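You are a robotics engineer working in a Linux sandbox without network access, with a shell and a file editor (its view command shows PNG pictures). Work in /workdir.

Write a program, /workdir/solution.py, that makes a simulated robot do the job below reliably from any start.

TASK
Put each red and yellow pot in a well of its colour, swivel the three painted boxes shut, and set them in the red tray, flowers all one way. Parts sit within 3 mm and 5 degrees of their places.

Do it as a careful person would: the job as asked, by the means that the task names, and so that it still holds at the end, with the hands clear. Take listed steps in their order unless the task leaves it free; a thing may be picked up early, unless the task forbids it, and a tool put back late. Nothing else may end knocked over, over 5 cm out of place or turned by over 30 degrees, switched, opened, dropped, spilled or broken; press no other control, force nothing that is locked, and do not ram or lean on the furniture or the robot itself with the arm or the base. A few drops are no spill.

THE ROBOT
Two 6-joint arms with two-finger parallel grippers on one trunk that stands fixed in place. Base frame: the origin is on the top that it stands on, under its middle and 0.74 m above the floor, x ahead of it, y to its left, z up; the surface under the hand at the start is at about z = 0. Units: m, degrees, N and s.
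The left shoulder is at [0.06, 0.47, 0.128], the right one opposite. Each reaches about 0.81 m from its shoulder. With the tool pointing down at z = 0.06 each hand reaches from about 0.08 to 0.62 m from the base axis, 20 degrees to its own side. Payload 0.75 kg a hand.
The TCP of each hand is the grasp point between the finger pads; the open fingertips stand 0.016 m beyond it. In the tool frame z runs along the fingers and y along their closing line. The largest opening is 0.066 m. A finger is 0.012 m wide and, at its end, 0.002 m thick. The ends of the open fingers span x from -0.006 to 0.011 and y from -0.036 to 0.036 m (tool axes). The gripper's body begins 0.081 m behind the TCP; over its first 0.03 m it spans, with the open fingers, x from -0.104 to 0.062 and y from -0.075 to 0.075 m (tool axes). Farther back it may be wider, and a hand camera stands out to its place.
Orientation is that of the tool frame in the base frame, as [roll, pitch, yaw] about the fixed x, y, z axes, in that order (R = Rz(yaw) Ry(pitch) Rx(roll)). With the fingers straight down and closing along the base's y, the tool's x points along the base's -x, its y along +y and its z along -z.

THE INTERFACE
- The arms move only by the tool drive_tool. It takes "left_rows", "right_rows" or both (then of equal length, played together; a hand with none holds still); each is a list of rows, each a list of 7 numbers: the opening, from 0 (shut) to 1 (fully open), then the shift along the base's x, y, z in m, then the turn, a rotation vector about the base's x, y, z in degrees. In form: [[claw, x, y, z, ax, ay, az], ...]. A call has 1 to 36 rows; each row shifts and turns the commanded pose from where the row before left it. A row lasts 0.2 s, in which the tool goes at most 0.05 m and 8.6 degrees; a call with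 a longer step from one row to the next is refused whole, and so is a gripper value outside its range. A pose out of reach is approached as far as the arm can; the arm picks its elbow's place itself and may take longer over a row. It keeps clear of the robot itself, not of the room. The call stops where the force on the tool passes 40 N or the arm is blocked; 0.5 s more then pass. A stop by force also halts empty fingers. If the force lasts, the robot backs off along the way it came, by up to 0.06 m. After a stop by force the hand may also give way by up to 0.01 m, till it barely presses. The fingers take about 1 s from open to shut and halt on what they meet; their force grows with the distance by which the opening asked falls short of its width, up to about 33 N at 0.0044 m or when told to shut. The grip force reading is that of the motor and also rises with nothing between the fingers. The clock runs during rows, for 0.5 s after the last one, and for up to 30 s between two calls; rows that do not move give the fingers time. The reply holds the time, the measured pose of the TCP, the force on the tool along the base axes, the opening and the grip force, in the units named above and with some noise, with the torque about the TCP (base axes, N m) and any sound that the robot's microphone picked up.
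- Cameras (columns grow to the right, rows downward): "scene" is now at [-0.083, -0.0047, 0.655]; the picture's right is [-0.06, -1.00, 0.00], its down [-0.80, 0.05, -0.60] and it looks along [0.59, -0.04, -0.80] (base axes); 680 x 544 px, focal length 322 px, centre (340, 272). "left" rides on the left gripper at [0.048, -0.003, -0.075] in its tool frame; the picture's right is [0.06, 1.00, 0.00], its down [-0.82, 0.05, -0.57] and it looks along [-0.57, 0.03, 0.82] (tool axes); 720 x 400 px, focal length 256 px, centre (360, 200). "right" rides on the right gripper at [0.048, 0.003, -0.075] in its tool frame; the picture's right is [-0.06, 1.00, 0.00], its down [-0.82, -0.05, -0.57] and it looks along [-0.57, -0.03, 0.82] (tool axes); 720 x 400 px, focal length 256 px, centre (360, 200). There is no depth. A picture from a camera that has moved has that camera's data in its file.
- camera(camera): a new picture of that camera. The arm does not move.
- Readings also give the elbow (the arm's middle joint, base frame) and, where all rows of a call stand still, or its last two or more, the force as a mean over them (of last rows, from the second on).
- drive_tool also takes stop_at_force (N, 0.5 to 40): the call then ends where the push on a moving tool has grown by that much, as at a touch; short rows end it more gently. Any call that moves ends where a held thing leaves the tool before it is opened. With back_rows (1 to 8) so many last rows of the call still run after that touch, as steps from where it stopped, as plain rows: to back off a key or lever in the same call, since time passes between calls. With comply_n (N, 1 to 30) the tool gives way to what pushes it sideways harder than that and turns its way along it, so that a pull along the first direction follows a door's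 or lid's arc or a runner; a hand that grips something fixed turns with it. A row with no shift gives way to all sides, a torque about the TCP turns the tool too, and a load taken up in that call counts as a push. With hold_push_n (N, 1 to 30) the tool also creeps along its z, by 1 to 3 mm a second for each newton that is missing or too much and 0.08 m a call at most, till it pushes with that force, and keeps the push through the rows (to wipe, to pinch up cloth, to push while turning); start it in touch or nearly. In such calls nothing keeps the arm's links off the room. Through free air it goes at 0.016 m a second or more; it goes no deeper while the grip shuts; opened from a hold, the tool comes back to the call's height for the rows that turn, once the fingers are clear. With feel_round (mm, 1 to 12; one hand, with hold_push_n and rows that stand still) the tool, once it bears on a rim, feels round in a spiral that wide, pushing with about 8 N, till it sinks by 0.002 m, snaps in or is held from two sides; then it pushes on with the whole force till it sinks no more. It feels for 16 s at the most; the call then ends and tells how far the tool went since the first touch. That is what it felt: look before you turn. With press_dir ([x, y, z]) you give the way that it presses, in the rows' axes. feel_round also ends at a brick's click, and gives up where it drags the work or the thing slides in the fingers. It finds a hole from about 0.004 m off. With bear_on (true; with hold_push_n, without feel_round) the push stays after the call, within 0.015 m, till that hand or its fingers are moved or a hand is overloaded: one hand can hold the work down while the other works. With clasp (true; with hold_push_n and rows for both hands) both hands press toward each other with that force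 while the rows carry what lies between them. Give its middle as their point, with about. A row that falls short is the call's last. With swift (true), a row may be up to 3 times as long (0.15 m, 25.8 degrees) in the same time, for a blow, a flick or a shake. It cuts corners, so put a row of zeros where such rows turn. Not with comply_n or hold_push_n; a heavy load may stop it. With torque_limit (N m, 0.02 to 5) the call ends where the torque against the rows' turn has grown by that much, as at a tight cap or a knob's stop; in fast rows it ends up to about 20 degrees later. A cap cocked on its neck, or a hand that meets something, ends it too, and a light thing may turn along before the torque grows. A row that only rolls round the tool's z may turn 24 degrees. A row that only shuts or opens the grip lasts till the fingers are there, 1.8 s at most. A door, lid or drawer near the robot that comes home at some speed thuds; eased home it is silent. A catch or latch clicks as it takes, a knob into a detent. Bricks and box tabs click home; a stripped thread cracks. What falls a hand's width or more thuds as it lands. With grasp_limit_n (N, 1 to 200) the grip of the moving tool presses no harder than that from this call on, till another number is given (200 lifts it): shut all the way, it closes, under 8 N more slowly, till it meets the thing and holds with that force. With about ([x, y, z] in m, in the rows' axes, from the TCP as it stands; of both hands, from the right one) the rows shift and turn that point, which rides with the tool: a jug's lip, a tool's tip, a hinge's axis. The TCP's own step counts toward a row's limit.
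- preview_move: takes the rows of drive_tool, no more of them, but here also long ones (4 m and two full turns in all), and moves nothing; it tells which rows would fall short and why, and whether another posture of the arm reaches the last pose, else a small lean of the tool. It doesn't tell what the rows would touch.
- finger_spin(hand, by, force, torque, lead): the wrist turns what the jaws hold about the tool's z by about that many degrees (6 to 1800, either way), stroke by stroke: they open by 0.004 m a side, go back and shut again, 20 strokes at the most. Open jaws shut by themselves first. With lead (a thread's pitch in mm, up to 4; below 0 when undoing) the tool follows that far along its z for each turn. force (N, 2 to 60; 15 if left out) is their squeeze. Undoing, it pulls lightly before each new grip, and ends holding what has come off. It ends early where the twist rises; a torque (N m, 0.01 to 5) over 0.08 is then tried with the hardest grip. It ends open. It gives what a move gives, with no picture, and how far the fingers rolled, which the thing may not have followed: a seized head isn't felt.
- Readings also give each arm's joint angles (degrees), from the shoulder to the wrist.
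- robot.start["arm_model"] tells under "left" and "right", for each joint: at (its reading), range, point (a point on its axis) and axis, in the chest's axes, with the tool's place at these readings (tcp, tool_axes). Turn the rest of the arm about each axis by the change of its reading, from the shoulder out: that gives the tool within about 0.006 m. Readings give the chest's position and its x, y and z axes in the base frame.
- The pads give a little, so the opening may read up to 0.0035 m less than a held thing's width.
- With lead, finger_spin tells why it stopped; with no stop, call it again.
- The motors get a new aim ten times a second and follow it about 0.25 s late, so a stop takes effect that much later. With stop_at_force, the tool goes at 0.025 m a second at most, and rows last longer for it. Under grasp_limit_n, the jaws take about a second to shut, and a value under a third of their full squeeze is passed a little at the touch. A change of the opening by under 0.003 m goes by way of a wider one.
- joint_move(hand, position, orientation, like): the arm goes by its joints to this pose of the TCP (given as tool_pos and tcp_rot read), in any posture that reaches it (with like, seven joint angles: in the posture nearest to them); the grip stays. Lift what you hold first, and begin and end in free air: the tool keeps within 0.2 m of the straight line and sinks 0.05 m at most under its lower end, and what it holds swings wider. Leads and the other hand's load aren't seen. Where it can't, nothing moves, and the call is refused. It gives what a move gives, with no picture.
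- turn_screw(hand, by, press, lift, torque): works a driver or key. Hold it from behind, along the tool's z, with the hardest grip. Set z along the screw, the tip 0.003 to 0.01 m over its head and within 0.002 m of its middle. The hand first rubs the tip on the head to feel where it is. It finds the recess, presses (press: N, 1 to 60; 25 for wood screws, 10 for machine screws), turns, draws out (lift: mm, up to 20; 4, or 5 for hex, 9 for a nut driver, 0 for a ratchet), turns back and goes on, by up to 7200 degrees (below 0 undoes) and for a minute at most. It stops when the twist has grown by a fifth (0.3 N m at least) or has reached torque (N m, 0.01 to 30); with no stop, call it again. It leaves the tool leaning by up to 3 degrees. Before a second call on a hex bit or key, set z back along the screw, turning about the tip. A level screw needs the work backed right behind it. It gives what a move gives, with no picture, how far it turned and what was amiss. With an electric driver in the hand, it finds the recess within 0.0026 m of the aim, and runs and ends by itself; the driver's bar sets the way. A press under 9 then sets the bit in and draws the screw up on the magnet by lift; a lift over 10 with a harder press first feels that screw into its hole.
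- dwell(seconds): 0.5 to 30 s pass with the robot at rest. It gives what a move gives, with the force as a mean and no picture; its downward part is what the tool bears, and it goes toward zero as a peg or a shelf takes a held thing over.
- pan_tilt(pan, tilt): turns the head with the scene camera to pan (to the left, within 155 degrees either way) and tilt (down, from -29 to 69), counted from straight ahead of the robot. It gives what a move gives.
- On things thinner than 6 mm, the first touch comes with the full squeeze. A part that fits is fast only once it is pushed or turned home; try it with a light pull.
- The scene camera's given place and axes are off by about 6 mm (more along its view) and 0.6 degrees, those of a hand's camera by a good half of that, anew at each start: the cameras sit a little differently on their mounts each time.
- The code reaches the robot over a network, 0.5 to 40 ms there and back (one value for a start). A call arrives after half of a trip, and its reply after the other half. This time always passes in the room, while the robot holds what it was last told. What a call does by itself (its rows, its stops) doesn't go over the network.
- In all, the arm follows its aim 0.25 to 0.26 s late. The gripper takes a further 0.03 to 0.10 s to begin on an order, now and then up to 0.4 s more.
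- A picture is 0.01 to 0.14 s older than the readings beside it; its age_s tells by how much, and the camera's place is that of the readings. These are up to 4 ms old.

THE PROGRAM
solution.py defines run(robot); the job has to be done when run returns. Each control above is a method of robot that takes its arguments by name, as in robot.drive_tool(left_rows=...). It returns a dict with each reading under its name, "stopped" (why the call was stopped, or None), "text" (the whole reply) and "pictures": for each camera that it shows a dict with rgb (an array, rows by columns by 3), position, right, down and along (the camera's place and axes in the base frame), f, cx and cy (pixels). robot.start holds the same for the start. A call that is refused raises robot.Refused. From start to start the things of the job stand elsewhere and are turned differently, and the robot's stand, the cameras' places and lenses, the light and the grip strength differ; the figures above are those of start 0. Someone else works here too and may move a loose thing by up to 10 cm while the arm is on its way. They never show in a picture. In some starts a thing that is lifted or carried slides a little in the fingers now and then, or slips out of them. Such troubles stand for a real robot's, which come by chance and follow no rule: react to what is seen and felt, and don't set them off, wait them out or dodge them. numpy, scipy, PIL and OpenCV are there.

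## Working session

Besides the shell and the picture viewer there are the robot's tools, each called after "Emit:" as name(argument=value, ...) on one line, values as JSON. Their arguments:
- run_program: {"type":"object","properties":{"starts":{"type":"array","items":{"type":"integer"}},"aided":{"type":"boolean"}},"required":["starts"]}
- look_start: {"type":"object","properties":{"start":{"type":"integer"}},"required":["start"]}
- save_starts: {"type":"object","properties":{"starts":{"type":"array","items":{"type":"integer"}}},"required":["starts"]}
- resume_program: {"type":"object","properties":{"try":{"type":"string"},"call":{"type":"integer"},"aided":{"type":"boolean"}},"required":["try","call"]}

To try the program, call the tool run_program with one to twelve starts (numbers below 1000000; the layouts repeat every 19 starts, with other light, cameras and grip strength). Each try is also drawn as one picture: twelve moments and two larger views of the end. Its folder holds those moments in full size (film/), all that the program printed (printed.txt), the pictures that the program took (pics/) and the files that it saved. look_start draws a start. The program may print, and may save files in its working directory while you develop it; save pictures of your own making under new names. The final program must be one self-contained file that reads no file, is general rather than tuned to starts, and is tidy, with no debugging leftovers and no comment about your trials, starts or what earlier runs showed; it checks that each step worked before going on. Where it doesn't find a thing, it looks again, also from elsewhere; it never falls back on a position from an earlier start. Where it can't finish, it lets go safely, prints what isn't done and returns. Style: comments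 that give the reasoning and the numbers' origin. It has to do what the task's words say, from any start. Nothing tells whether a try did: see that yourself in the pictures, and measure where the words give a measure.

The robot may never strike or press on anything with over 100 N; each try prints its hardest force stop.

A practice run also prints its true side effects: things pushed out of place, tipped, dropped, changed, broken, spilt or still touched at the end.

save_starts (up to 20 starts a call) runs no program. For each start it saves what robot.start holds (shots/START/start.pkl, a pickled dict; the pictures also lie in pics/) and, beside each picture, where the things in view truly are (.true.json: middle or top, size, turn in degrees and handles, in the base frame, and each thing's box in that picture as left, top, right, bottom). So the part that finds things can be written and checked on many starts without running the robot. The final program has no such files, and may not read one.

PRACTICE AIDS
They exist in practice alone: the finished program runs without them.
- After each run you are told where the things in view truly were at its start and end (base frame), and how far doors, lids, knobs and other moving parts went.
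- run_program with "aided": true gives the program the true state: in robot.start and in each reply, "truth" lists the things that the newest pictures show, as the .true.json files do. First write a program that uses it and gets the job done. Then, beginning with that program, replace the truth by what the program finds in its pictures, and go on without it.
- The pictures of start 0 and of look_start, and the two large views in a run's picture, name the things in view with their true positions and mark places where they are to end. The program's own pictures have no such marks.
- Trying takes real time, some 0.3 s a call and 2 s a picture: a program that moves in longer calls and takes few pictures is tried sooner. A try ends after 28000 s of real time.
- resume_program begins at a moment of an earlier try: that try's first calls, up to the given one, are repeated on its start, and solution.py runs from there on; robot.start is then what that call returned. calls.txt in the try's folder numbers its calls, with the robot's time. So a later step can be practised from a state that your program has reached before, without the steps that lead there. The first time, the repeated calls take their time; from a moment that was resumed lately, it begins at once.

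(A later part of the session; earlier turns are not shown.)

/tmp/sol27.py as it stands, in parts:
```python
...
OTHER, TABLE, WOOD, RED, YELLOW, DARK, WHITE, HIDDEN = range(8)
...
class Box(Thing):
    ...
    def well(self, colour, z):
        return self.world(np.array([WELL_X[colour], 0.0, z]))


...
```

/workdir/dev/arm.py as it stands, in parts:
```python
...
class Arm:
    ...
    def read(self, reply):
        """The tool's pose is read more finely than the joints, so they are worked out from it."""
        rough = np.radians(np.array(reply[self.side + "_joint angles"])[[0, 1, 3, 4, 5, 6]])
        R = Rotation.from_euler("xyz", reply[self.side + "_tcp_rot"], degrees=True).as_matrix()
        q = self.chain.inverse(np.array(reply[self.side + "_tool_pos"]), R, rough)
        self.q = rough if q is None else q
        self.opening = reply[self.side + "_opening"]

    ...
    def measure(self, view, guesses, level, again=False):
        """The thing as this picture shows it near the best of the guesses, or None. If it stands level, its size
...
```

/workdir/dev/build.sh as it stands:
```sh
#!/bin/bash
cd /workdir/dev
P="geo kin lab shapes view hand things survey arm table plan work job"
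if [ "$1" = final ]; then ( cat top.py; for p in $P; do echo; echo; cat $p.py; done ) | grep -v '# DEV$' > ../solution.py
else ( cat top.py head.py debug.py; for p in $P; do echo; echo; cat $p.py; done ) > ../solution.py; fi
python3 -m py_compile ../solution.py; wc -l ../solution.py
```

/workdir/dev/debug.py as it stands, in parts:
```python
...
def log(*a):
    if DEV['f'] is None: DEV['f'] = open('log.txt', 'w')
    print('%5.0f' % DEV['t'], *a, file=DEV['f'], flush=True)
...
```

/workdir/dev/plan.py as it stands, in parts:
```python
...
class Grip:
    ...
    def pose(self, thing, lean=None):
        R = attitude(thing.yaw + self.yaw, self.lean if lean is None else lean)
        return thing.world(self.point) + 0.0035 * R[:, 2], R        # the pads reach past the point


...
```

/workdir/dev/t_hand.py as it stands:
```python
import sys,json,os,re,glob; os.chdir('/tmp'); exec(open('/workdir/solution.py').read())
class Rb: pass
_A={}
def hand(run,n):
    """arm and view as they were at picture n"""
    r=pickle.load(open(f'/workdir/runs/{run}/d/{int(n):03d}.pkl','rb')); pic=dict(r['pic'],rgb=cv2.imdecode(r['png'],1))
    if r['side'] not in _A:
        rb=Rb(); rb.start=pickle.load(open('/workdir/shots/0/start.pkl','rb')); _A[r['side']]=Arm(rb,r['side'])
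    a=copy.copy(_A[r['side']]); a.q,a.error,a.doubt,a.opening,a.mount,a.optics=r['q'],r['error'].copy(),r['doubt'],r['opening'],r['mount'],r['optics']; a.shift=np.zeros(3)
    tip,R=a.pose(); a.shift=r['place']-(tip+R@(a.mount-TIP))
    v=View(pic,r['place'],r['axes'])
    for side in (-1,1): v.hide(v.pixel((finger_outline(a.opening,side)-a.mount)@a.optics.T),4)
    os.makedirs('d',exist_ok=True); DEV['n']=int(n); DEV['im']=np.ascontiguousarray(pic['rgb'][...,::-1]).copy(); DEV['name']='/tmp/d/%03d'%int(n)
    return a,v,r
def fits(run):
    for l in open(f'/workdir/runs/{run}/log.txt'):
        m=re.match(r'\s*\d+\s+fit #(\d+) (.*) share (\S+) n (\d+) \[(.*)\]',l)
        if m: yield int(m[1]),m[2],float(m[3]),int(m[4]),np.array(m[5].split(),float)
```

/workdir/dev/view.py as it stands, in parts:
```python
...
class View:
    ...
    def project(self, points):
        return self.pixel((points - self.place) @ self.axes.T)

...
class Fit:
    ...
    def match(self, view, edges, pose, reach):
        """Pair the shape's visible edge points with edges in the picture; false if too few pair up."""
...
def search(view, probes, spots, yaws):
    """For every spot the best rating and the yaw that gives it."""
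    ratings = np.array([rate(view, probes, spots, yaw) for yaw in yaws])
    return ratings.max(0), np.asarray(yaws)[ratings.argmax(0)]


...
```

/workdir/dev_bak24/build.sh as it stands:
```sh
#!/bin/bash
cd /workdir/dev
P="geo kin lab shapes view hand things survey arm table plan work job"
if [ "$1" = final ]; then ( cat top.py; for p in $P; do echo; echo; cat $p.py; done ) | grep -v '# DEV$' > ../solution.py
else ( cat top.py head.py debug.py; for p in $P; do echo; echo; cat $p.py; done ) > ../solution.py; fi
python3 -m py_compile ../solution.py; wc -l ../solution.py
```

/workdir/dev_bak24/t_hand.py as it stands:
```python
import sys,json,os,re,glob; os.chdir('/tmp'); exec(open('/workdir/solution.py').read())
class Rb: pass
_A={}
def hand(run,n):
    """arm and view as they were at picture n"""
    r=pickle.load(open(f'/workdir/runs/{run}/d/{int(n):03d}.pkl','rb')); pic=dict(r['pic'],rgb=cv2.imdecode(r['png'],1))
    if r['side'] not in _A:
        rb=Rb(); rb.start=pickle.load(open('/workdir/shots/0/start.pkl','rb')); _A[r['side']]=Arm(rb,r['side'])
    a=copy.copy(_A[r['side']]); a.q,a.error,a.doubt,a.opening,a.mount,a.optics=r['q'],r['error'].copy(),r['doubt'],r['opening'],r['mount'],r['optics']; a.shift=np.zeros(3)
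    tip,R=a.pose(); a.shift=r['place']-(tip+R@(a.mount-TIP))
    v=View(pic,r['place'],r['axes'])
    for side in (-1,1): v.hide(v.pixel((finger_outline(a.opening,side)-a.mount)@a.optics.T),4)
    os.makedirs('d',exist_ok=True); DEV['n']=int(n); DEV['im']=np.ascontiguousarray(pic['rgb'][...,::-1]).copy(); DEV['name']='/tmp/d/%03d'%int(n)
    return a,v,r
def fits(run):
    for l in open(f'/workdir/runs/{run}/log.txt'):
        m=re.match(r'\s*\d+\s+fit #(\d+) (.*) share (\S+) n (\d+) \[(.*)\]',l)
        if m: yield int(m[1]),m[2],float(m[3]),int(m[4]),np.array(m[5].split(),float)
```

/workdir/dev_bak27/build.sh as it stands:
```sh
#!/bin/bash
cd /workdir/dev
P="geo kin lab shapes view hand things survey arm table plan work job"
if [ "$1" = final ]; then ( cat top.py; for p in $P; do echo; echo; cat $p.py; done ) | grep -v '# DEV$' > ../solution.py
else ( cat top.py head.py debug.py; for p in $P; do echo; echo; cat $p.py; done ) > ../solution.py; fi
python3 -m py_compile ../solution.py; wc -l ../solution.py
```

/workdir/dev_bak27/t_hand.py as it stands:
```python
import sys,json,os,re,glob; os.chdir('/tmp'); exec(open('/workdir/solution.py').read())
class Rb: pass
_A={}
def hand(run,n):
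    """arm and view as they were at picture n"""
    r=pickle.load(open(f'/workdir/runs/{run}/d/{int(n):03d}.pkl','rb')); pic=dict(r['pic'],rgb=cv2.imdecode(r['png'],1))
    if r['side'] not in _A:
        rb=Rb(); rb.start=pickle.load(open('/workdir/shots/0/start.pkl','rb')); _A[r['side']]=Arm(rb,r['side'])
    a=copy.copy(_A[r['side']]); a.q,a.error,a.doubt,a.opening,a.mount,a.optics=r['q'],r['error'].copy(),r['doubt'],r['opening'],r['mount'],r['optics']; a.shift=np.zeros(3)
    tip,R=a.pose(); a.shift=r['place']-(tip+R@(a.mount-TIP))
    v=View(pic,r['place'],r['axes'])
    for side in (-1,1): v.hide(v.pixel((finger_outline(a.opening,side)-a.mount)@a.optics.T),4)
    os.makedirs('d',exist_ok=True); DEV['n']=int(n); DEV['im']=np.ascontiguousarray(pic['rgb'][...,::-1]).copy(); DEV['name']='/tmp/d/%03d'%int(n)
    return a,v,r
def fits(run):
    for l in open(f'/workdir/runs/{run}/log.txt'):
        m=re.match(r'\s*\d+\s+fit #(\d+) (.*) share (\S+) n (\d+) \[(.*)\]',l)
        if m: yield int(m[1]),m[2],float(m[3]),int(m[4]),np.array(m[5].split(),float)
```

View /workdir/v/a.png

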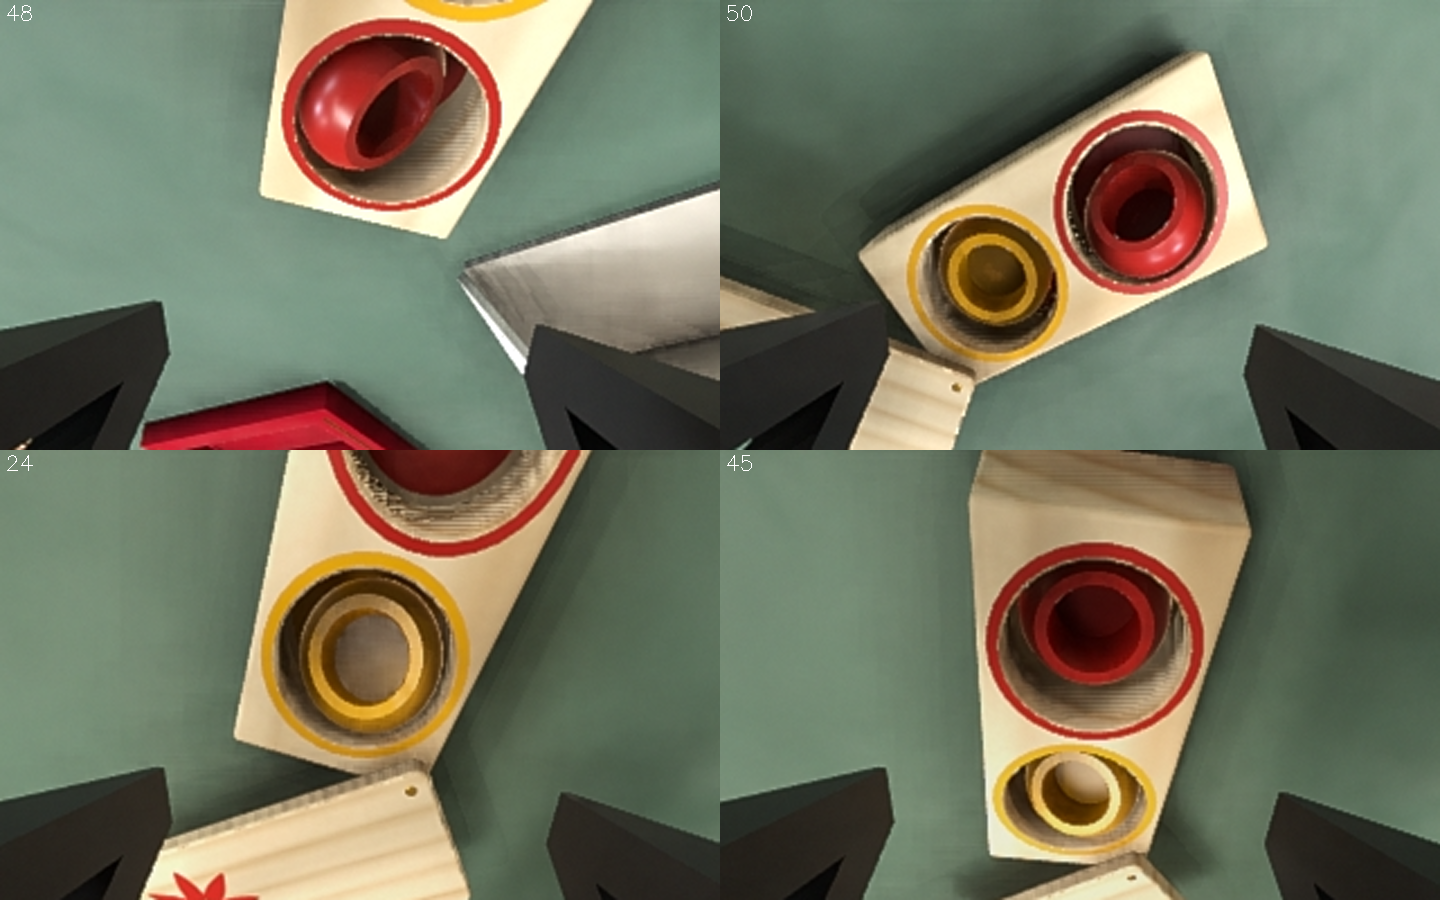

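```bash
cd /workdir/dev; cat > t_well.py <<'E'
# gathers the in-well pictures of all runs with the box as it was fitted
exec(open('/workdir/dev/t_hand.py').read())
def cases(pats):
    for d in sorted(sum([glob.glob('/workdir/runs/'+p) for p in pats],[])):
        run=os.path.basename(d); step=None; box=None
        for l in open(d+'/log.txt'):
            m=re.search(r'STEP (\w+)',l)
            if m: step=m[1]
            m=re.match(r'\s*\d+\s+fit #(\d+) (.*) share (\S+) n (\d+) \[(.*)\]',l)
            if not m: continue
            n,name,x=int(m[1]),m[2],np.array(m[5].split(),float)
            if name.startswith('box'): box=n,x
            elif name in('red pot','yellow pot') and box and box[0]==n and step in('fill','look_into','shut'):
                yield run,n,step,RED if 'red' in name else YELLOW,box[1],float(m[3])
if __name__=='__main__':
    out=[]
    for run,n,step,colour,x,share in cases(sys.argv[2:]):
        a,v,r=hand(run,n)
        b=a.measure(v,[Box([x[0]/1000,x[1]/1000,0],np.radians(x[2]),np.radians(x[3]))],True)
        if b is None: continue
        c=v.project(b.well(colour,0.02)); out.append(dict(run=run,n=n,step=step,colour=colour,at=b.at,yaw=b.yaw,lid=b.lid,turn=b.turn,place=v.place,axes=v.axes,share=share,opening=a.opening,mount=a.mount,optics=a.optics,tip=a.pose()[0]))
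    pickle.dump(out,open(sys.argv[1],'wb')); print(len(out))
E
./build.sh; (python3 t_well.py /tmp/w1.pkl '021*' '023*' '024*' &) ; python3 t_well.py /tmp/w2.pkl '025*' '027*' '028*' '029*' '030*'; sleep 20; ls -la /tmp/w?.pkl
```

```text
2421 ../solution.py
390
442
-rw-r--r-- 1 agent agent 299600 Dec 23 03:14 /tmp/w1.pkl
-rw-r--r-- 1 agent agent 264427 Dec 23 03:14 /tmp/w2.pkl
```

```bash
cd /workdir/dev; ls; wc -l *.py | tail -40; cat build.sh; cat work.py
```

```text
arm.py
build.sh
c.py
col.py
crop.py
debug.py
exp_base.py
exp_flip.py
exp_nut.py
exp_wedge.py
fric.py
geo.py
hand.py
head.py
job.py
kin.py
l.sh
lab.py
labshow.py
lib.py
m.py
plan.py
s.sh
shapes.py
survey.py
t_all.py
t_all2.py
t_aslant.py
t_cal.py
t_cal0.py
t_cls.py
t_dims.py
t_droop.py
t_fit.py
t_glare.py
t_hand.py
t_lab.py
t_m2.py
t_mount.py
t_moved.py
t_moves.py
t_plan.py
t_pot.py
t_seat.py
t_seats.py
t_show.py
t_state.py
t_stuck.py
t_sur.py
t_sys.py
t_sys2.py
t_well.py
t_x.py
t_y.py
table.py
things.py
tips.py
top.py
verify.py
view.py
work.py
   280 plan.py
    60 shapes.py
   133 survey.py
    28 t_all.py
    12 t_all2.py
    21 t_aslant.py
    26 t_cal.py
     5 t_cal0.py
    13 t_cls.py
    50 t_dims.py
    18 t_droop.py
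    67 t_fit.py
    25 t_glare.py
    18 t_hand.py
    10 t_lab.py
     6 t_m2.py
    13 t_mount.py
    34 t_moved.py
    12 t_moves.py
    39 t_plan.py
    21 t_pot.py
    25 t_seat.py
    12 t_seats.py
    12 t_show.py
    17 t_state.py
     9 t_stuck.py
    30 t_sur.py
    31 t_sys.py
     5 t_sys2.py
    22 t_well.py
    12 t_x.py
    17 t_y.py
   177 table.py
   135 things.py
    46 tips.py
    19 top.py
    15 verify.py
   294 view.py
   476 work.py
  3257 total
#!/bin/bash
cd /workdir/dev
P="geo kin lab shapes view hand things survey arm table plan work job"
if [ "$1" = final ]; then ( cat top.py; for p in $P; do echo; echo; cat $p.py; done ) | grep -v '# DEV$' > ../solution.py
else ( cat top.py head.py debug.py; for p in $P; do echo; echo; cat $p.py; done ) > ../solution.py; fi
python3 -m py_compile ../solution.py; wc -l ../solution.py
# ---- The steps ----

CARRY = POCKET_FLOOR + LID_TOP + 0.013      # a load travels just high enough to clear any part of the job


class Hands:
    """The single steps, each guided and checked by the hand's camera."""

    def __init__(self, robot):
        self.robot, self.table = robot, Table()
        self.arms = [Arm(robot, "left"), Arm(robot, "right")]
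        self.planner = Planner(self.table, self.arms)
        self.origin = None      # where the thing in hand was taken from
        self.bound_for = None   # the arm that travelled last, and its goal

    def travel(self, arm, goal):
        """Up, round and down to a pose, with 16 mm of room beside the hand and 12 mm below it.
        A load goes no higher than it must, so that it cannot fall far."""
        self.bound_for = arm, goal
        start, points, blocks = arm.pose(), arm.points(), self.table.blocks()
        levels, best = np.arange(0.0, 0.26, 0.007), None
        # If the straight way is barred, the hand draws in toward its shoulder, swings out round the head's pole,
        # or stands plumb on the way.
        plumb = [(tip, attitude(heading(R))) for tip, R in (start, goal)]
        bows = np.array([(0.0, 0.0), (0.0, -0.06), (0.0, -0.12), (0.2 * arm.sign, 0.0), (0.45 * arm.sign, 0.0)])
        for stops, bow in itertools.product(([start, goal], [start, *plumb, goal]), bows):
            way = [start]
            for a, b in zip(stops, stops[1:]):
                way += arm.line(a, b, 0.025 if arm.load else 0.045, bow * (a[0] is not b[0]))
            tips, turns = np.array([p for p, _ in way]), np.array([R for _, R in way])
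            outside = points @ turns.transpose(0, 2, 1)
            floor = (0.013 if arm.load else CARRY) - outside[..., 2].min(1)
            if not arm.load:
                floor = np.maximum(floor, tips[:, 2])
            tries = tips[:, None] * [1, 1, 0] + (floor[:, None] + levels)[..., None] * UP
            room = np.minimum(self.table.room(tries[:, :, None] + outside[:, None] + 0.004 * UP, blocks).min(2), 0.016)
            room[arm.stretch(tries, turns[:, None]) > STRETCH - 0.003] = -1.0
            need = floor + levels[(room - 0.02 * levels).argmax(1)]
            need[[0, -1]] = np.maximum(need[[0, -1]], tips[[0, -1], 2])
            # Each height is reached a row early and kept a row longer, by steps of 20 mm at most.
            apart = np.abs(np.arange(len(way))[:, None] - np.arange(len(way)))
            tips[:, 2] = (need - 0.02 * np.maximum(apart - (1 if arm.load else 0), 0)).max(1)
            least = room.max(1).min()
            if arm.angles(zip(tips, turns)) is not None:
                merit = least - 0.03 * tips[:, 2].mean() - np.abs(bow) @ [0.005, 0.02]
                if best is None or merit > best[0]:
                    best = merit, least, list(zip(tips, turns))
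                if least >= 0.016 and tips[:, 2].max() < max(start[0][2], goal[0][2]) + 0.08:
                    break
        if best is None or best[1] < min(0.0, room[0].max()):       # out of a tight place, no tighter will do
            raise Trouble("there is no free way for the %s hand" % arm.side)
        way = best[2]
        log("travel", arm.side, goal[0] * 1000, "yaw %.0f room %.3f" % (np.degrees(heading(goal[1])), best[1]), "z", np.array([p[2] for p, _ in way[::2]]) * 1000)  # DEV
        up = arm.line(start, way[0], 0.015) if way[0][0][2] > start[0][2] + 0.001 else []
        down = arm.line(way[-1], goal, 0.02) if way[-1][0][2] > goal[0][2] + 0.001 else []
        arm.drive(up + way[1:] + down)

    def park(self, arm):
        """Above the arm's own base, where it hides nothing from the scene camera."""
        if not arm.parked:
            arm.claw = FULL_OPENING
            goal = np.r_[arm.chain.shoulder[:2] + [0.2, 0.0], 0.25], attitude(0.0)
            try:
                self.travel(arm, goal)
            except Trouble:
                tip, R = arm.pose()
                arm.drive(arm.line((tip, R), (arm.chain.shoulder * 0.15 + tip * 0.85 + 0.1 * UP, R), 0.015))
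                arm.go(goal, 0.03)
            arm.parked = True

    def choose(self, arm, view, known, guesses, level=None, again=False):
        """The thing as the hand's camera shows it, near one of the guesses. known is the table's record of it,
        by which the boxes round it are blanked out."""
        labels, first = view.label.copy(), guesses[0]
        for box in self.table.boxes:
            if box is not known:
                in_tray = box.pocket is not None and known is self.table.tray
                (box.following(known, first) if in_tray else box).hide_in(view, 5)
        seen = arm.measure(view, guesses, not first.on_tray if level is None else level, again)
        view.label = labels
        if seen is None:
            raise Trouble("the %s is not where it was" % known.name)
        return seen

    def sight(self, arm, thing, known, view=None):
        """Another look at a thing that this hand has just seen. A few edges will do, since a load may hide the rest."""
        view = view or arm.see()
        guesses = [thing] + [guess for _, guess in likely(view, thing, 0.008, 0.06, 1)]
        return self.choose(arm, view, known, guesses, again=True)

    def first_sight(self, arm, known, view=None):
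        """Searches as far round as the errors of both cameras can put the thing: 28 mm once the arm is calibrated.
        The plan's room holds only if the thing still stands about where the survey put it."""
        view = view or arm.see()
        if known is self.table.tray:
            known.taken = [box.pocket for box in self.table.boxes if box.pocket is not None]
        rated = likely(view, known, 0.028 if arm.calibrated else 0.052, 0.2, 4)
        guesses = [guess.facing(view) for rating, guess in rated if rating > rated[0][0] - 0.1] + [known]
        seen = self.choose(arm, view, known, guesses + self.table.guises(guesses[0]))
        log("offset", (seen.at - known.at) * 1000, np.round(np.degrees(wrap(seen.yaw - known.yaw))))  # DEV
        if not known.round and abs(np.sin(seen.yaw - known.yaw)) > 0.2:
            raise Trouble("the %s has been turned" % known.name)
        return arm.register(view, seen, known)

    def take(self, move):
        """Look at the thing from above, come down round it with two more looks, grip it and check the grip."""
        arm, known, grip = move.arm, move.thing, move.grip
        arm.claw = grip.opening
        # Which way a lying pot's mouth points shows only to a camera that looks along the table.
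        self.travel(arm, raised(grip.pose(known, 0.3 if known.round and known.quarters == 1 else None), HOVER))
        if known.round:
            self.table.spotted = [pot for pot in self.table.spotted if pot.apart(known) > 0.025]
        seen = self.first_sight(arm, known)
        if not known.round:
            self.note_lid(known, seen)
        elif seen.quarters != known.quarters or (seen.quarters == 1 and np.cos(seen.yaw - known.yaw) < 0.8):
            self.table.note(known, seen)
            raise Trouble("the %s does not stand as expected" % known.name)
        elif seen.quarters != 1:
            seen.yaw, seen.turn = known.yaw, seen.turn @ rz(known.yaw - seen.yaw)
        top = max(block[4] for block in seen.blocks()) - seen.at[2]
        for rise in (top + 0.0125 - grip.point[2], 0.0):        # first with the fingertips 9 mm above it
            arm.go(raised(grip.pose(seen), rise), 0.015)
            seen = self.sight(arm, seen, known)
            arm.trim(raised(grip.pose(seen), rise), 0.0015 if rise else 0.002)
        tip, R = arm.pose()
        miss = R.T @ (grip.pose(seen)[0] - tip)
        if np.abs(miss).max() > 0.0045:
            raise Trouble("the %s hand did not get round the %s" % (arm.side, known.name))
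        arm.jaws(0.0)
        # The jaws centre the thing, and square a box to themselves.
        turned, at = R.T @ seen.turn, R.T @ (seen.at - tip)
        if not known.round:
            square = np.cross(turned[:, 1] * np.sign(turned[1, 1]), [0.0, 1.0, 0.0])
            turned = turn(square) @ turned
            at = R.T @ (seen.at + seen.turn @ grip.point - tip) - turned @ grip.point
        at[1] = -(turned @ grip.point)[1]
        arm.load, arm.hold = known.moved(seen.at, seen.yaw, seen.lid), (turned, at)
        arm.load.pocket, arm.load.on_tray, self.origin = None, False, seen
        log("gripped", known.name, arm.opening, miss * 1000, at * 1000)  # DEV
        if not arm.holding():
            arm.load = None
            raise Trouble("the %s hand has no proper hold of the %s" % (arm.side, known.name))
        (self.table.pots if known.round else self.table.boxes).remove(known)
        if known.round:
            self.table.note(known, None)
        else:
            self.table.unseen.append(known)
            known.seated = False

    def note_lid(self, known, seen):
        """A plan made for a shut box is void if the close look shows its lid ajar or its flower at the other end."""
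        if known.shut and seen.lid > 1.5 * SHUT:
            known.shut = False
            raise Trouble("a lid has come ajar")
        if np.cos(seen.yaw - known.yaw) < 0:
            raise Trouble("a box stands the other way round")

    @staticmethod
    def pose_for(arm, target):
        """The hand's pose that brings its load to stand like the target. A pot needs only to be about upright."""
        R = rz(target.yaw) @ arm.hold[0].T
        if target.round:
            lean = np.arctan2(R[:2, 2] @ rz(heading(R))[:2, 0], -R[2, 2])
            R = attitude(heading(R), lean)
            return target.at + target.middle - R @ (arm.hold[1] + arm.hold[0] @ arm.load.middle), R
        return target.at - R @ arm.hold[1], R

    def let_go(self, arm):
        """Open just wide enough, and rise clear of the thing."""
        load, arm.load = arm.load, None
        arm.jaws(load.width + 0.007)
        arm.go(raised(arm.pose(), 0.03), 0.01, free=False)

    def lower(self, arm, target, press=0.001):
        """Straight down with the wrist as it is; returns how far above the target the load has stopped."""
        tip = self.pose_for(arm, target)[0]
        arm.go((tip - press * UP, arm.pose()[1]), 0.006, free=False)
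        log("lowered", (arm.pose()[0] - tip) * 1000)  # DEV
        return arm.pose()[0][2] - tip[2]

    def set_down(self, arm, target):
        """Put the load on the table, if the hand's camera shows the place to be still free."""
        self.travel(arm, raised(self.pose_for(arm, target), 0.025))
        view = arm.see()
        middle = target.skin().mean(0)
        around = view.labels(view.project(target.world((middle + 1.15 * (target.skin() - middle)) * [1, 1, 0])))
        if among(around, (WOOD, WHITE, RED, YELLOW)).mean() > 0.3:
            raise Trouble("the place for the %s is no longer free" % target.name)
        arm.go(raised(self.pose_for(arm, target), 0.008), 0.015)
        if self.lower(arm, target) > 0.006:
            raise Trouble("the %s came down on something" % target.name)
        self.record(arm, target)
        self.let_go(arm)

    def record(self, arm, place):
        """Enter the load in the table where it is about to be left, so that the hand keeps clear of it."""
        left = arm.load.moved(place.at, place.yaw)
        left.confirmed = False
        if left.round:
            self.table.pots.append(left)
        else:
            self.table.unseen = [box for box in self.table.unseen if box.filled is not left.filled]
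            self.table.boxes.append(left)
        return left

    def approach(self, move, rise, back=0.0):
        """Bring the load high over its place in the anchor, and as much of the way back toward the camera's side
        as there is room for. Returns the anchor as seen from there."""
        arm = move.arm
        tip, R = raised(self.pose_for(arm, move.target), rise)
        for share in (1.0, 0.5, 0.0):
            goal = tip - share * back * rz(heading(R))[:, 0], R
            room = self.table.room(goal[0] + arm.points() @ R.T, self.table.blocks()).min()
            if room > 0.01 and arm.solve(goal) is not None:
                break
        self.travel(arm, goal)
        return self.first_sight(arm, move.anchor)

    def line_up(self, move, anchor, hover, tolerance):
        """Bring the load to hover(its place) and correct that by one more look. Returns the anchor and the place."""
        move.arm.go(hover(move.target.following(move.anchor, anchor)), 0.012)
        anchor = self.sight(move.arm, anchor, move.anchor)
        target = move.target.following(move.anchor, anchor)
        move.arm.trim(hover(target), tolerance)
        return anchor, target

    def carry_aside(self, move):
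        self.take(move)
        self.set_down(move.arm, move.target)

    def turn_up(self, move):
        """Give a pot a quarter turn toward upright: the hand takes it leaning one way and lets go leaning the other."""
        arm, target = move.arm, move.target
        self.take(move)
        R = attitude(target.yaw + move.grip.yaw, move.grip.release)
        tip = target.at + target.middle - R @ (arm.hold[1] + arm.hold[0] @ arm.load.middle)
        self.travel(arm, (tip + 0.015 * UP, R))
        arm.go((tip + 0.001 * UP, R), 0.006, free=False)
        arm.see()  # DEV
        self.table.pots.append(target)
        self.table.mishaps.append(target.at)
        self.let_go(arm)
        arm.see()  # DEV

    def fill(self, move):
        """Put a pot in its well, which leaves it 2.3 mm all round but has no room for the fingers to open:
        they stop 2 mm above the box, and the pot slides down the rest."""
        arm, known = move.arm, move.anchor
        self.take(move)
        known.checked = False
        box = self.approach(move, 0.035)
        box, target = self.line_up(move, box, lambda place: raised(self.pose_for(arm, place), 0.01), 0.001)
        if self.lower(arm, target) > 0.006:
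            raise Trouble("the %s did not enter its well" % target.name)
        if arm.pose()[0][2] < box.at[2] + BOX_TOP + 0.0005:
            arm.go(raised(arm.pose(), 0.003))
        # The way down strays by up to 3 mm, and a pot that brushes the well's edge may tip and wedge.
        tip, R = arm.pose()
        middle = tip + R @ (arm.hold[1] + arm.hold[0] @ arm.load.middle)
        arm.trim((tip + (target.at - middle) * [1, 1, 0], R), 0.0013)
        log("released", (arm.pose()[0] + arm.pose()[1] @ (arm.hold[1] + arm.hold[0] @ arm.load.middle) - target.at - target.middle) * 1000)  # DEV
        dev_offset(arm)  # DEV
        arm.load = None
        arm.jaws(target.width + 0.006)
        if arm.opening < target.width + 0.004:      # the tips brace in the well and would lift the box
            arm.jaws(target.width - 0.008)
        arm.go(raised(arm.pose(), 0.02), 0.01)
        arm.claw = FULL_OPENING
        arm.go(raised(arm.pose(), 0.02))
        view = arm.see()
        box = self.sight(arm, box, known, view)
        known.filled[target.colour] = known.checked = self.holds_pot(arm, view, box, target.colour)
        if not known.checked:
            raise Trouble("the %s is not seen to stand in its well" % target.name)

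    @staticmethod
    def holds_pot(arm, view, box, colour):
        """Whether a pot's mouth shows in the well, level and at the height of a pot on the well's floor."""
        place = box.well(colour, WELL_FLOOR)
        pot = arm.measure(view, [Pot(place, colour, in_well=True)], level=False)
        if pot: log("in well", (pot.at + pot.turn[:, 2] * POT_H - place - POT_H * UP) * 1000, np.degrees(np.arccos(pot.turn[2, 2])))  # DEV
        if pot is None:
            return False
        # A pot that has caught on the well's edge leans by over 14 degrees, or its mouth is over 6 mm too high.
        return pot.turn[2, 2] > 0.97 and np.abs(pot.at + (pot.turn[:, 2] - UP) * POT_H - place).max() < 0.006

    @staticmethod
    def high_side(arm, view, box, colour):
        """The direction, in the box's frame, in which a pot that leans in a well has its rim highest, or None."""
        place = box.well(colour, WELL_FLOOR)
        guesses = [Pot(place + rise * UP, colour, quarters, yaw, in_well=True)
                   for quarters, rise in ((0.3, 0.003), (0.6, 0.007)) for yaw in YAWS[::3]]
        pot = arm.measure(view, guesses, level=False)
        if pot is None:
            return None
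        foot, mouth = pot.posed(np.array([[0.0, 0.0, 0.0], [0.0, 0.0, POT_H]])) @ pot.turn.T + pot.at
        log("aslant", colour, "share %.2f tilt %.0f" % (pot.share, np.degrees(np.arccos((mouth - foot)[2] / POT_H))), "mouth", (mouth - place) * 1000, "foot", (foot - place) * 1000)  # DEV
        return unit((foot - mouth) * [1, 1, 0]) @ rz(box.yaw)

    def press_home(self, arm, known, box, colour, side):
        """Press a leaning pot's high side down to 2 mm under the rim of a level pot, with the closed fingers.
        They slant outward, as the rim does when the pot rolls back; a plumb push would only jam it."""
        def point(out, height):
            return box.well(colour, WELL_FLOOR + height) + out * rz(box.yaw) @ side

        R = self.planner.into_box(arm, known, point(0.01, POT_H), box.yaw + np.arctan2(side[1], side[0]))
        if R is None:
            return
        self.travel(arm, (point(0.0, 0.065), R))
        box = self.sight(arm, box, known)
        arm.jaws(0.0)
        above, home = (point(0.005, POT_H + 0.015), R), (point(0.011, POT_H - 0.002), R)
        arm.go(above, 0.012)
        arm.trim(above, 0.0015)
        arm.go(home, 0.004, free=False)
        log("pressed", (arm.pose()[0] - home[0]) * 1000, side)  # DEV
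        arm.go(raised(above, 0.015), 0.008, free=False)

    def look_into(self, known, arm, pose):
        """Find out what the wells hold, and press a pot home that leans in one. If it still leans after
        three presses, it is left so; the lid will show whether it lies low enough."""
        for presses in range(4):
            arm.claw = FULL_OPENING
            self.travel(arm, pose)
            view = arm.see()
            seen, leaning = self.first_sight(arm, known, view), None
            for colour in WELL_X:
                level = self.holds_pot(arm, view, seen, colour)
                side = None if level else self.high_side(arm, view, seen, colour)
                known.filled[colour] = level or side is not None
                if side is not None:
                    leaning = colour, side
            if not leaning or presses == 3:
                break
            self.press_home(arm, known, seen, *leaning)
        known.checked = True

    def hunt(self, spot, arm, pose):
        """Look for missing pots round a spot. The nearest box, if it shows, sets the picture right."""
        table = self.table
        arm.claw = FULL_OPENING
        self.travel(arm, pose)
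        view = arm.see()
        nearest = min(table.boxes, key=lambda box: gap_to(box.blocks(), spot))
        try:
            seen = self.first_sight(arm, nearest, view)
        except Trouble:
            seen = nearest
        for thing in table.things():
            (seen if thing is nearest else thing).hide_in(view, 3 if thing is nearest else 8)
        near = table.allowed & (np.linalg.norm(CELLS - spot, axis=2) < 0.12)
        table.searched |= near & swept(view)
        for colour in (colour for colour in WELL_X if table.missing(colour) > 0):
            for blob in find_pots(view, near, colour)[:2]:
                pot = arm.measure(view, [blob] + table.guises(blob), level=True)
                log("  blob", blob.at * 1000, "%.2f %.2f" % (blob.rating, blob.share), pot)  # DEV
                if pot:
                    table.spotted.append(Pot(pot.at * [1, 1, 0] + nearest.at - seen.at, colour))
                    break

    def shut(self, known, arm, yaw, lean):
        """Push the lid round with the closed fingers, look, and push again until it is shut."""
        def look_from_above():
            arm.claw = FULL_OPENING
            self.travel(arm, (known.at + 0.085 * UP - 0.008 * rz(yaw)[:, 0], attitude(yaw, lean)))
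            return arm.see()

        view = look_from_above()
        seen = self.first_sight(arm, known, view)
        for colour in WELL_X if known.lid > 1.9 else (): log("  wells", self.holds_pot(arm, view, seen, colour))  # DEV
        for _ in range(5):
            known.at[:2], known.yaw, known.lid = seen.at[:2], seen.yaw, seen.lid
            if seen.lid < SHUT:
                known.shut = True
                return
            choice = self.planner.push(arm, known)
            if choice is None:
                raise Trouble("the lid has no room to turn")
            yaw, lean = choice[2:]
            self.travel(arm, raised(push_path(seen, yaw, lean)[0], 0.04))
            seen = self.sight(arm, seen, known)
            path = push_path(seen, yaw, lean)
            arm.jaws(0.0)
            arm.go(path[0], 0.012)
            if np.linalg.norm(arm.pose()[0] - path[0][0]) > 0.007:
                raise Trouble("the fingers did not get down beside the lid")
            back = path[-1][0] + 0.008 * rz(seen.yaw)[:, 1], path[-1][1]
            away = arm.line(path[-1], back, 0.008) + arm.line(back, raised(back, 0.03), 0.015)
            arm.drive(path[1:] + [path[-1]] * 2 + away, free=False)
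            known.lid = 0.0
            view = look_from_above()
            # Box and lid have both turned by unknown amounts; an open lid is credited with its larger area.
            rated = [(rating + 0.1 * min(lid, 1.2), guess) for lid in np.radians([0, 8, 18, 35, 55, 80, 105, 130])
                     for rating, guess in likely(view, seen.moved(seen.at, seen.yaw - 0.2, lid), 0.032, 0.36, 3)]
            guesses = [guess.facing(view) for _, guess in sorted(rated, key=lambda pair: -pair[0])[:8]]
            seen = self.choose(arm, view, known, guesses)
        raise Trouble("the lid does not stay shut")

    def seat(self, move):
        """Set a box in its pocket. That leaves it 1.3 mm all round, little more than the joints stray. So it dips in
        gently first; if it meets the rim, it is lifted and lined up anew, as sliding it would drag the tray along."""
        arm, depth = move.arm, TRAY_TOP - POCKET_FLOOR
        self.take(move)
        for box in self.table.boxes:
            box.confirmed = False

        def hover(aside, place):
            """From here a dip of 4 mm brings the box to the rim, so far aside from the middle."""
            tip, R = self.pose_for(arm, place.moved(place.world(aside)))
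            return tip + depth * UP - 0.004 * arm.slope(), R

        # The picture ends about under the camera, and 50 mm farther ahead for each radian of lean.
        # The hand stands back until the tray's near end is 12 mm inside it.
        ahead = move.grip.point[0] * np.cos(move.grip.yaw) + 0.05 * move.grip.lean
        tray = self.approach(move, CARRY, max(0.026 + ahead, 0.0))
        # After two misses the camera's error is to blame, and the aim is shifted in turn.
        for aside in 0.001 * np.array([[0, 0, 0], [0, 0, 0], [1, 0, 0], [-1, 0, 0], [0, 1, 0], [0, -1, 0]]):
            tray, target = self.line_up(move, tray, functools.partial(hover, aside), 0.0005)
            rim = self.pose_for(arm, target)[0][2] + depth
            arm.dip(rim - 0.006)
            log("dipped", (arm.pose()[0] - self.pose_for(arm, target)[0]) @ rz(target.yaw) * 1000)  # DEV
            if arm.pose()[0][2] < rim - 0.001:
                self.lower(arm, target, 0.002)
            # With one end on the rim, the box pivots between the pads and lets the hand sink; a picture shows that.
            arm.see()
            tip, R = arm.pose()
            corners = tip + (rectangle(BOX_HALF, 0.0) @ arm.hold[0].T + arm.hold[1]) @ R.T
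            log("corners", (corners[:, 2] - POCKET_FLOOR) * 1000)  # DEV
            if corners[:, 2].max() < TRAY_TOP - 0.004:
                break
            log("ON RIM")  # DEV
            arm.go(raised(self.pose_for(arm, target), depth + 0.014), 0.008, free=False)
        else:
            raise Trouble("the box does not enter its pocket")
        self.table.relate(self.record(arm, move.target))
        self.let_go(arm)

    def look_over(self, arm, pose):
        """Measure the tray and the lids in it in one picture. A seated box lies level and in the middle of
        its pocket; one that rests on the rim is 12 mm higher along some side. Glare widens a lid by a pixel
        or so, which makes it seem up to 5 mm nearer; the limit lies midway between the two."""
        arm.claw = FULL_OPENING
        self.travel(arm, pose)
        view = arm.see()
        tray, top = self.first_sight(arm, self.table.tray, view), rectangle(BOX_HALF, LID_TOP)
        boxes = [box for box in self.table.boxes if box.pocket is not None]
        for box in boxes:
            box.confirmed, box.seated = True, False
            expected = box.following(self.table.tray, tray)
            expected.lid, expected.yaw_spread = 0.0, 0.012      # the pocket allows 1.5 degrees either way
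            seen = self.choose(arm, view, box, [expected], level=False)
            miss = (top @ seen.turn.T + seen.at - tray.at) @ tray.turn - tray.local(expected.world(top))
            log("seat check", miss[:, 2] * 1000, miss.mean(0) * 1000, "share %.2f lid %.1f" % (seen.share, np.degrees(seen.lid)))  # DEV
            box.shut = seen.lid < 1.5 * SHUT
            lift = (miss[:, 2] + np.roll(miss[:, 2], 1)).max() / 2
            box.seated = box.shut and lift < 0.0085 and np.linalg.norm(miss.mean(0)[:2]) < 0.005
        if not all(box.seated for box in boxes):
            raise Trouble("a box is not seen to lie shut and flat in its pocket")

    def put_back(self, arm):
        """After trouble: set the load down where it came from, or else on the nearest free place."""
        for attempt in range(4):
            if not arm.load:
                return
            places = [] if self.origin.on_tray else [self.origin.moved(self.origin.at * [1, 1, 0])]
            places += [place for _, place in self.planner.free_places(arm.load, [arm], self.origin.at)]
            places = [place for place in places if arm.solve(raised(self.pose_for(arm, place), CARRY)) is not None]
            try:
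                self.set_down(arm, places[min(3 * attempt, len(places) - 1)])
            except (Trouble, IndexError) as trouble:
                print("while setting down:", trouble)
        if arm.load:        # as a last resort, straight down where it is
            tip, R = arm.pose()
            arm.go(raised((tip, R), -(tip + R @ arm.hold[1])[2]), 0.006, free=False)
            self.let_go(arm)
```

```bash
cd /workdir/dev; cat t_well.py; cat exp_wedge.py; cat t_hand.py; cat t_aslant.py; cat /tmp/p1.py
```

```text
# gathers the in-well pictures of all runs with the box as it was fitted
exec(open('/workdir/dev/t_hand.py').read())
def cases(pats):
    for d in sorted(sum([glob.glob('/workdir/runs/'+p) for p in pats],[])):
        run=os.path.basename(d); step=None; box=None
        for l in open(d+'/log.txt'):
            m=re.search(r'STEP (\w+)',l)
            if m: step=m[1]
            m=re.match(r'\s*\d+\s+fit #(\d+) (.*) share (\S+) n (\d+) \[(.*)\]',l)
            if not m: continue
            n,name,x=int(m[1]),m[2],np.array(m[5].split(),float)
            if name.startswith('box'): box=n,x
            elif name in('red pot','yellow pot') and box and box[0]==n and step in('fill','look_into','shut'):
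                yield run,n,step,RED if 'red' in name else YELLOW,box[1],float(m[3])
if __name__=='__main__':
    out=[]
    for run,n,step,colour,x,share in cases(sys.argv[2:]):
        a,v,r=hand(run,n)
        b=a.measure(v,[Box([x[0]/1000,x[1]/1000,0],np.radians(x[2]),np.radians(x[3]))],True)
        if b is None: continue
        c=v.project(b.well(colour,0.02)); out.append(dict(run=run,n=n,step=step,colour=colour,at=b.at,yaw=b.yaw,lid=b.lid,turn=b.turn,place=v.place,axes=v.axes,share=share,opening=a.opening,mount=a.mount,optics=a.optics,tip=a.pose()[0]))
    pickle.dump(out,open(sys.argv[1],'wb')); print(len(out))


OFFSET = 0.004
Job.lid_step = lambda self: (_ for _ in ()).throw(SystemExit)


def run(robot):
    dev_start(robot)
    job = Job(robot)
    try:
        job.work()
    except SystemExit:
        pass
    print(job.undone())
import sys,json,os,re,glob; os.chdir('/tmp'); exec(open('/workdir/solution.py').read())
class Rb: pass
_A={}
def hand(run,n):
    """arm and view as they were at picture n"""
    r=pickle.load(open(f'/workdir/runs/{run}/d/{int(n):03d}.pkl','rb')); pic=dict(r['pic'],rgb=cv2.imdecode(r['png'],1))
    if r['side'] not in _A:
        rb=Rb(); rb.start=pickle.load(open('/workdir/shots/0/start.pkl','rb')); _A[r['side']]=Arm(rb,r['side'])
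    a=copy.copy(_A[r['side']]); a.q,a.error,a.doubt,a.opening,a.mount,a.optics=r['q'],r['error'].copy(),r['doubt'],r['opening'],r['mount'],r['optics']; a.shift=np.zeros(3)
    tip,R=a.pose(); a.shift=r['place']-(tip+R@(a.mount-TIP))
    v=View(pic,r['place'],r['axes'])
    for side in (-1,1): v.hide(v.pixel((finger_outline(a.opening,side)-a.mount)@a.optics.T),4)
    os.makedirs('d',exist_ok=True); DEV['n']=int(n); DEV['im']=np.ascontiguousarray(pic['rgb'][...,::-1]).copy(); DEV['name']='/tmp/d/%03d'%int(n)
    return a,v,r
def fits(run):
    for l in open(f'/workdir/runs/{run}/log.txt'):
        m=re.match(r'\s*\d+\s+fit #(\d+) (.*) share (\S+) n (\d+) \[(.*)\]',l)
        if m: yield int(m[1]),m[2],float(m[3]),int(m[4]),np.array(m[5].split(),float)
# fits leaning pots in wells to recorded pictures
exec(open('/workdir/dev/t_hand.py').read())
def trial(run,n,x,colour,show=False):
    a,v,r=hand(run,n)
    b=Box([x[0]/1000,x[1]/1000,0],np.radians(x[2]),np.radians(x[3]))
    b=a.measure(v,[b],True)
    if b is None: return None
    place=b.well(colour,WELL_FLOOR); t0=time.process_time()
    G=[Pot(place,colour,in_well=True)]+[Pot(place+z*UP,colour,q,yaw,in_well=True) for q,z in((0.25,0.003),(0.5,0.006)) for yaw in YAWS[::3]]
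    p=a.measure(v,G,level=False)
    if p is None: return 'none'
    foot,mouth=p.posed(np.array([[0,0,0],[0,0,POT_H]]))@p.turn.T+p.at
    if show: cv2.imwrite('/workdir/v/f%s.png'%n,DEV['im'])
    return 'share %.2f q %.2f tilt %.0f mouth %s  %.1fs'%(p.share,p.quarters,np.degrees(np.arccos((mouth-foot)[2]/POT_H)),b.local(mouth)*1000-[WELL_X[colour]*1000,0,0],time.process_time()-t0)
if __name__=='__main__':
    run=sys.argv[1]; want=set(map(int,sys.argv[2:]))
    for n,name,share,found,x in fits(run):
        if name=='box' and x[3]>100 and (not want or n in want):
            r=pickle.load(open(f'/workdir/runs/{run}/d/{n:03d}.pkl','rb'))
            if r['load']: continue
            print(n,'z %.0f'%(r['place'][2]*1000),'R:',trial(run,n,x,RED),'| Y:',trial(run,n,x,YELLOW),flush=True)
import re
def sub(f,a,b,n=1):
    s=open(f).read(); assert s.count(a)>=1,(f,a); open(f,'w').write(s.replace(a,b) if n==0 else s.replace(a,b,n))
```

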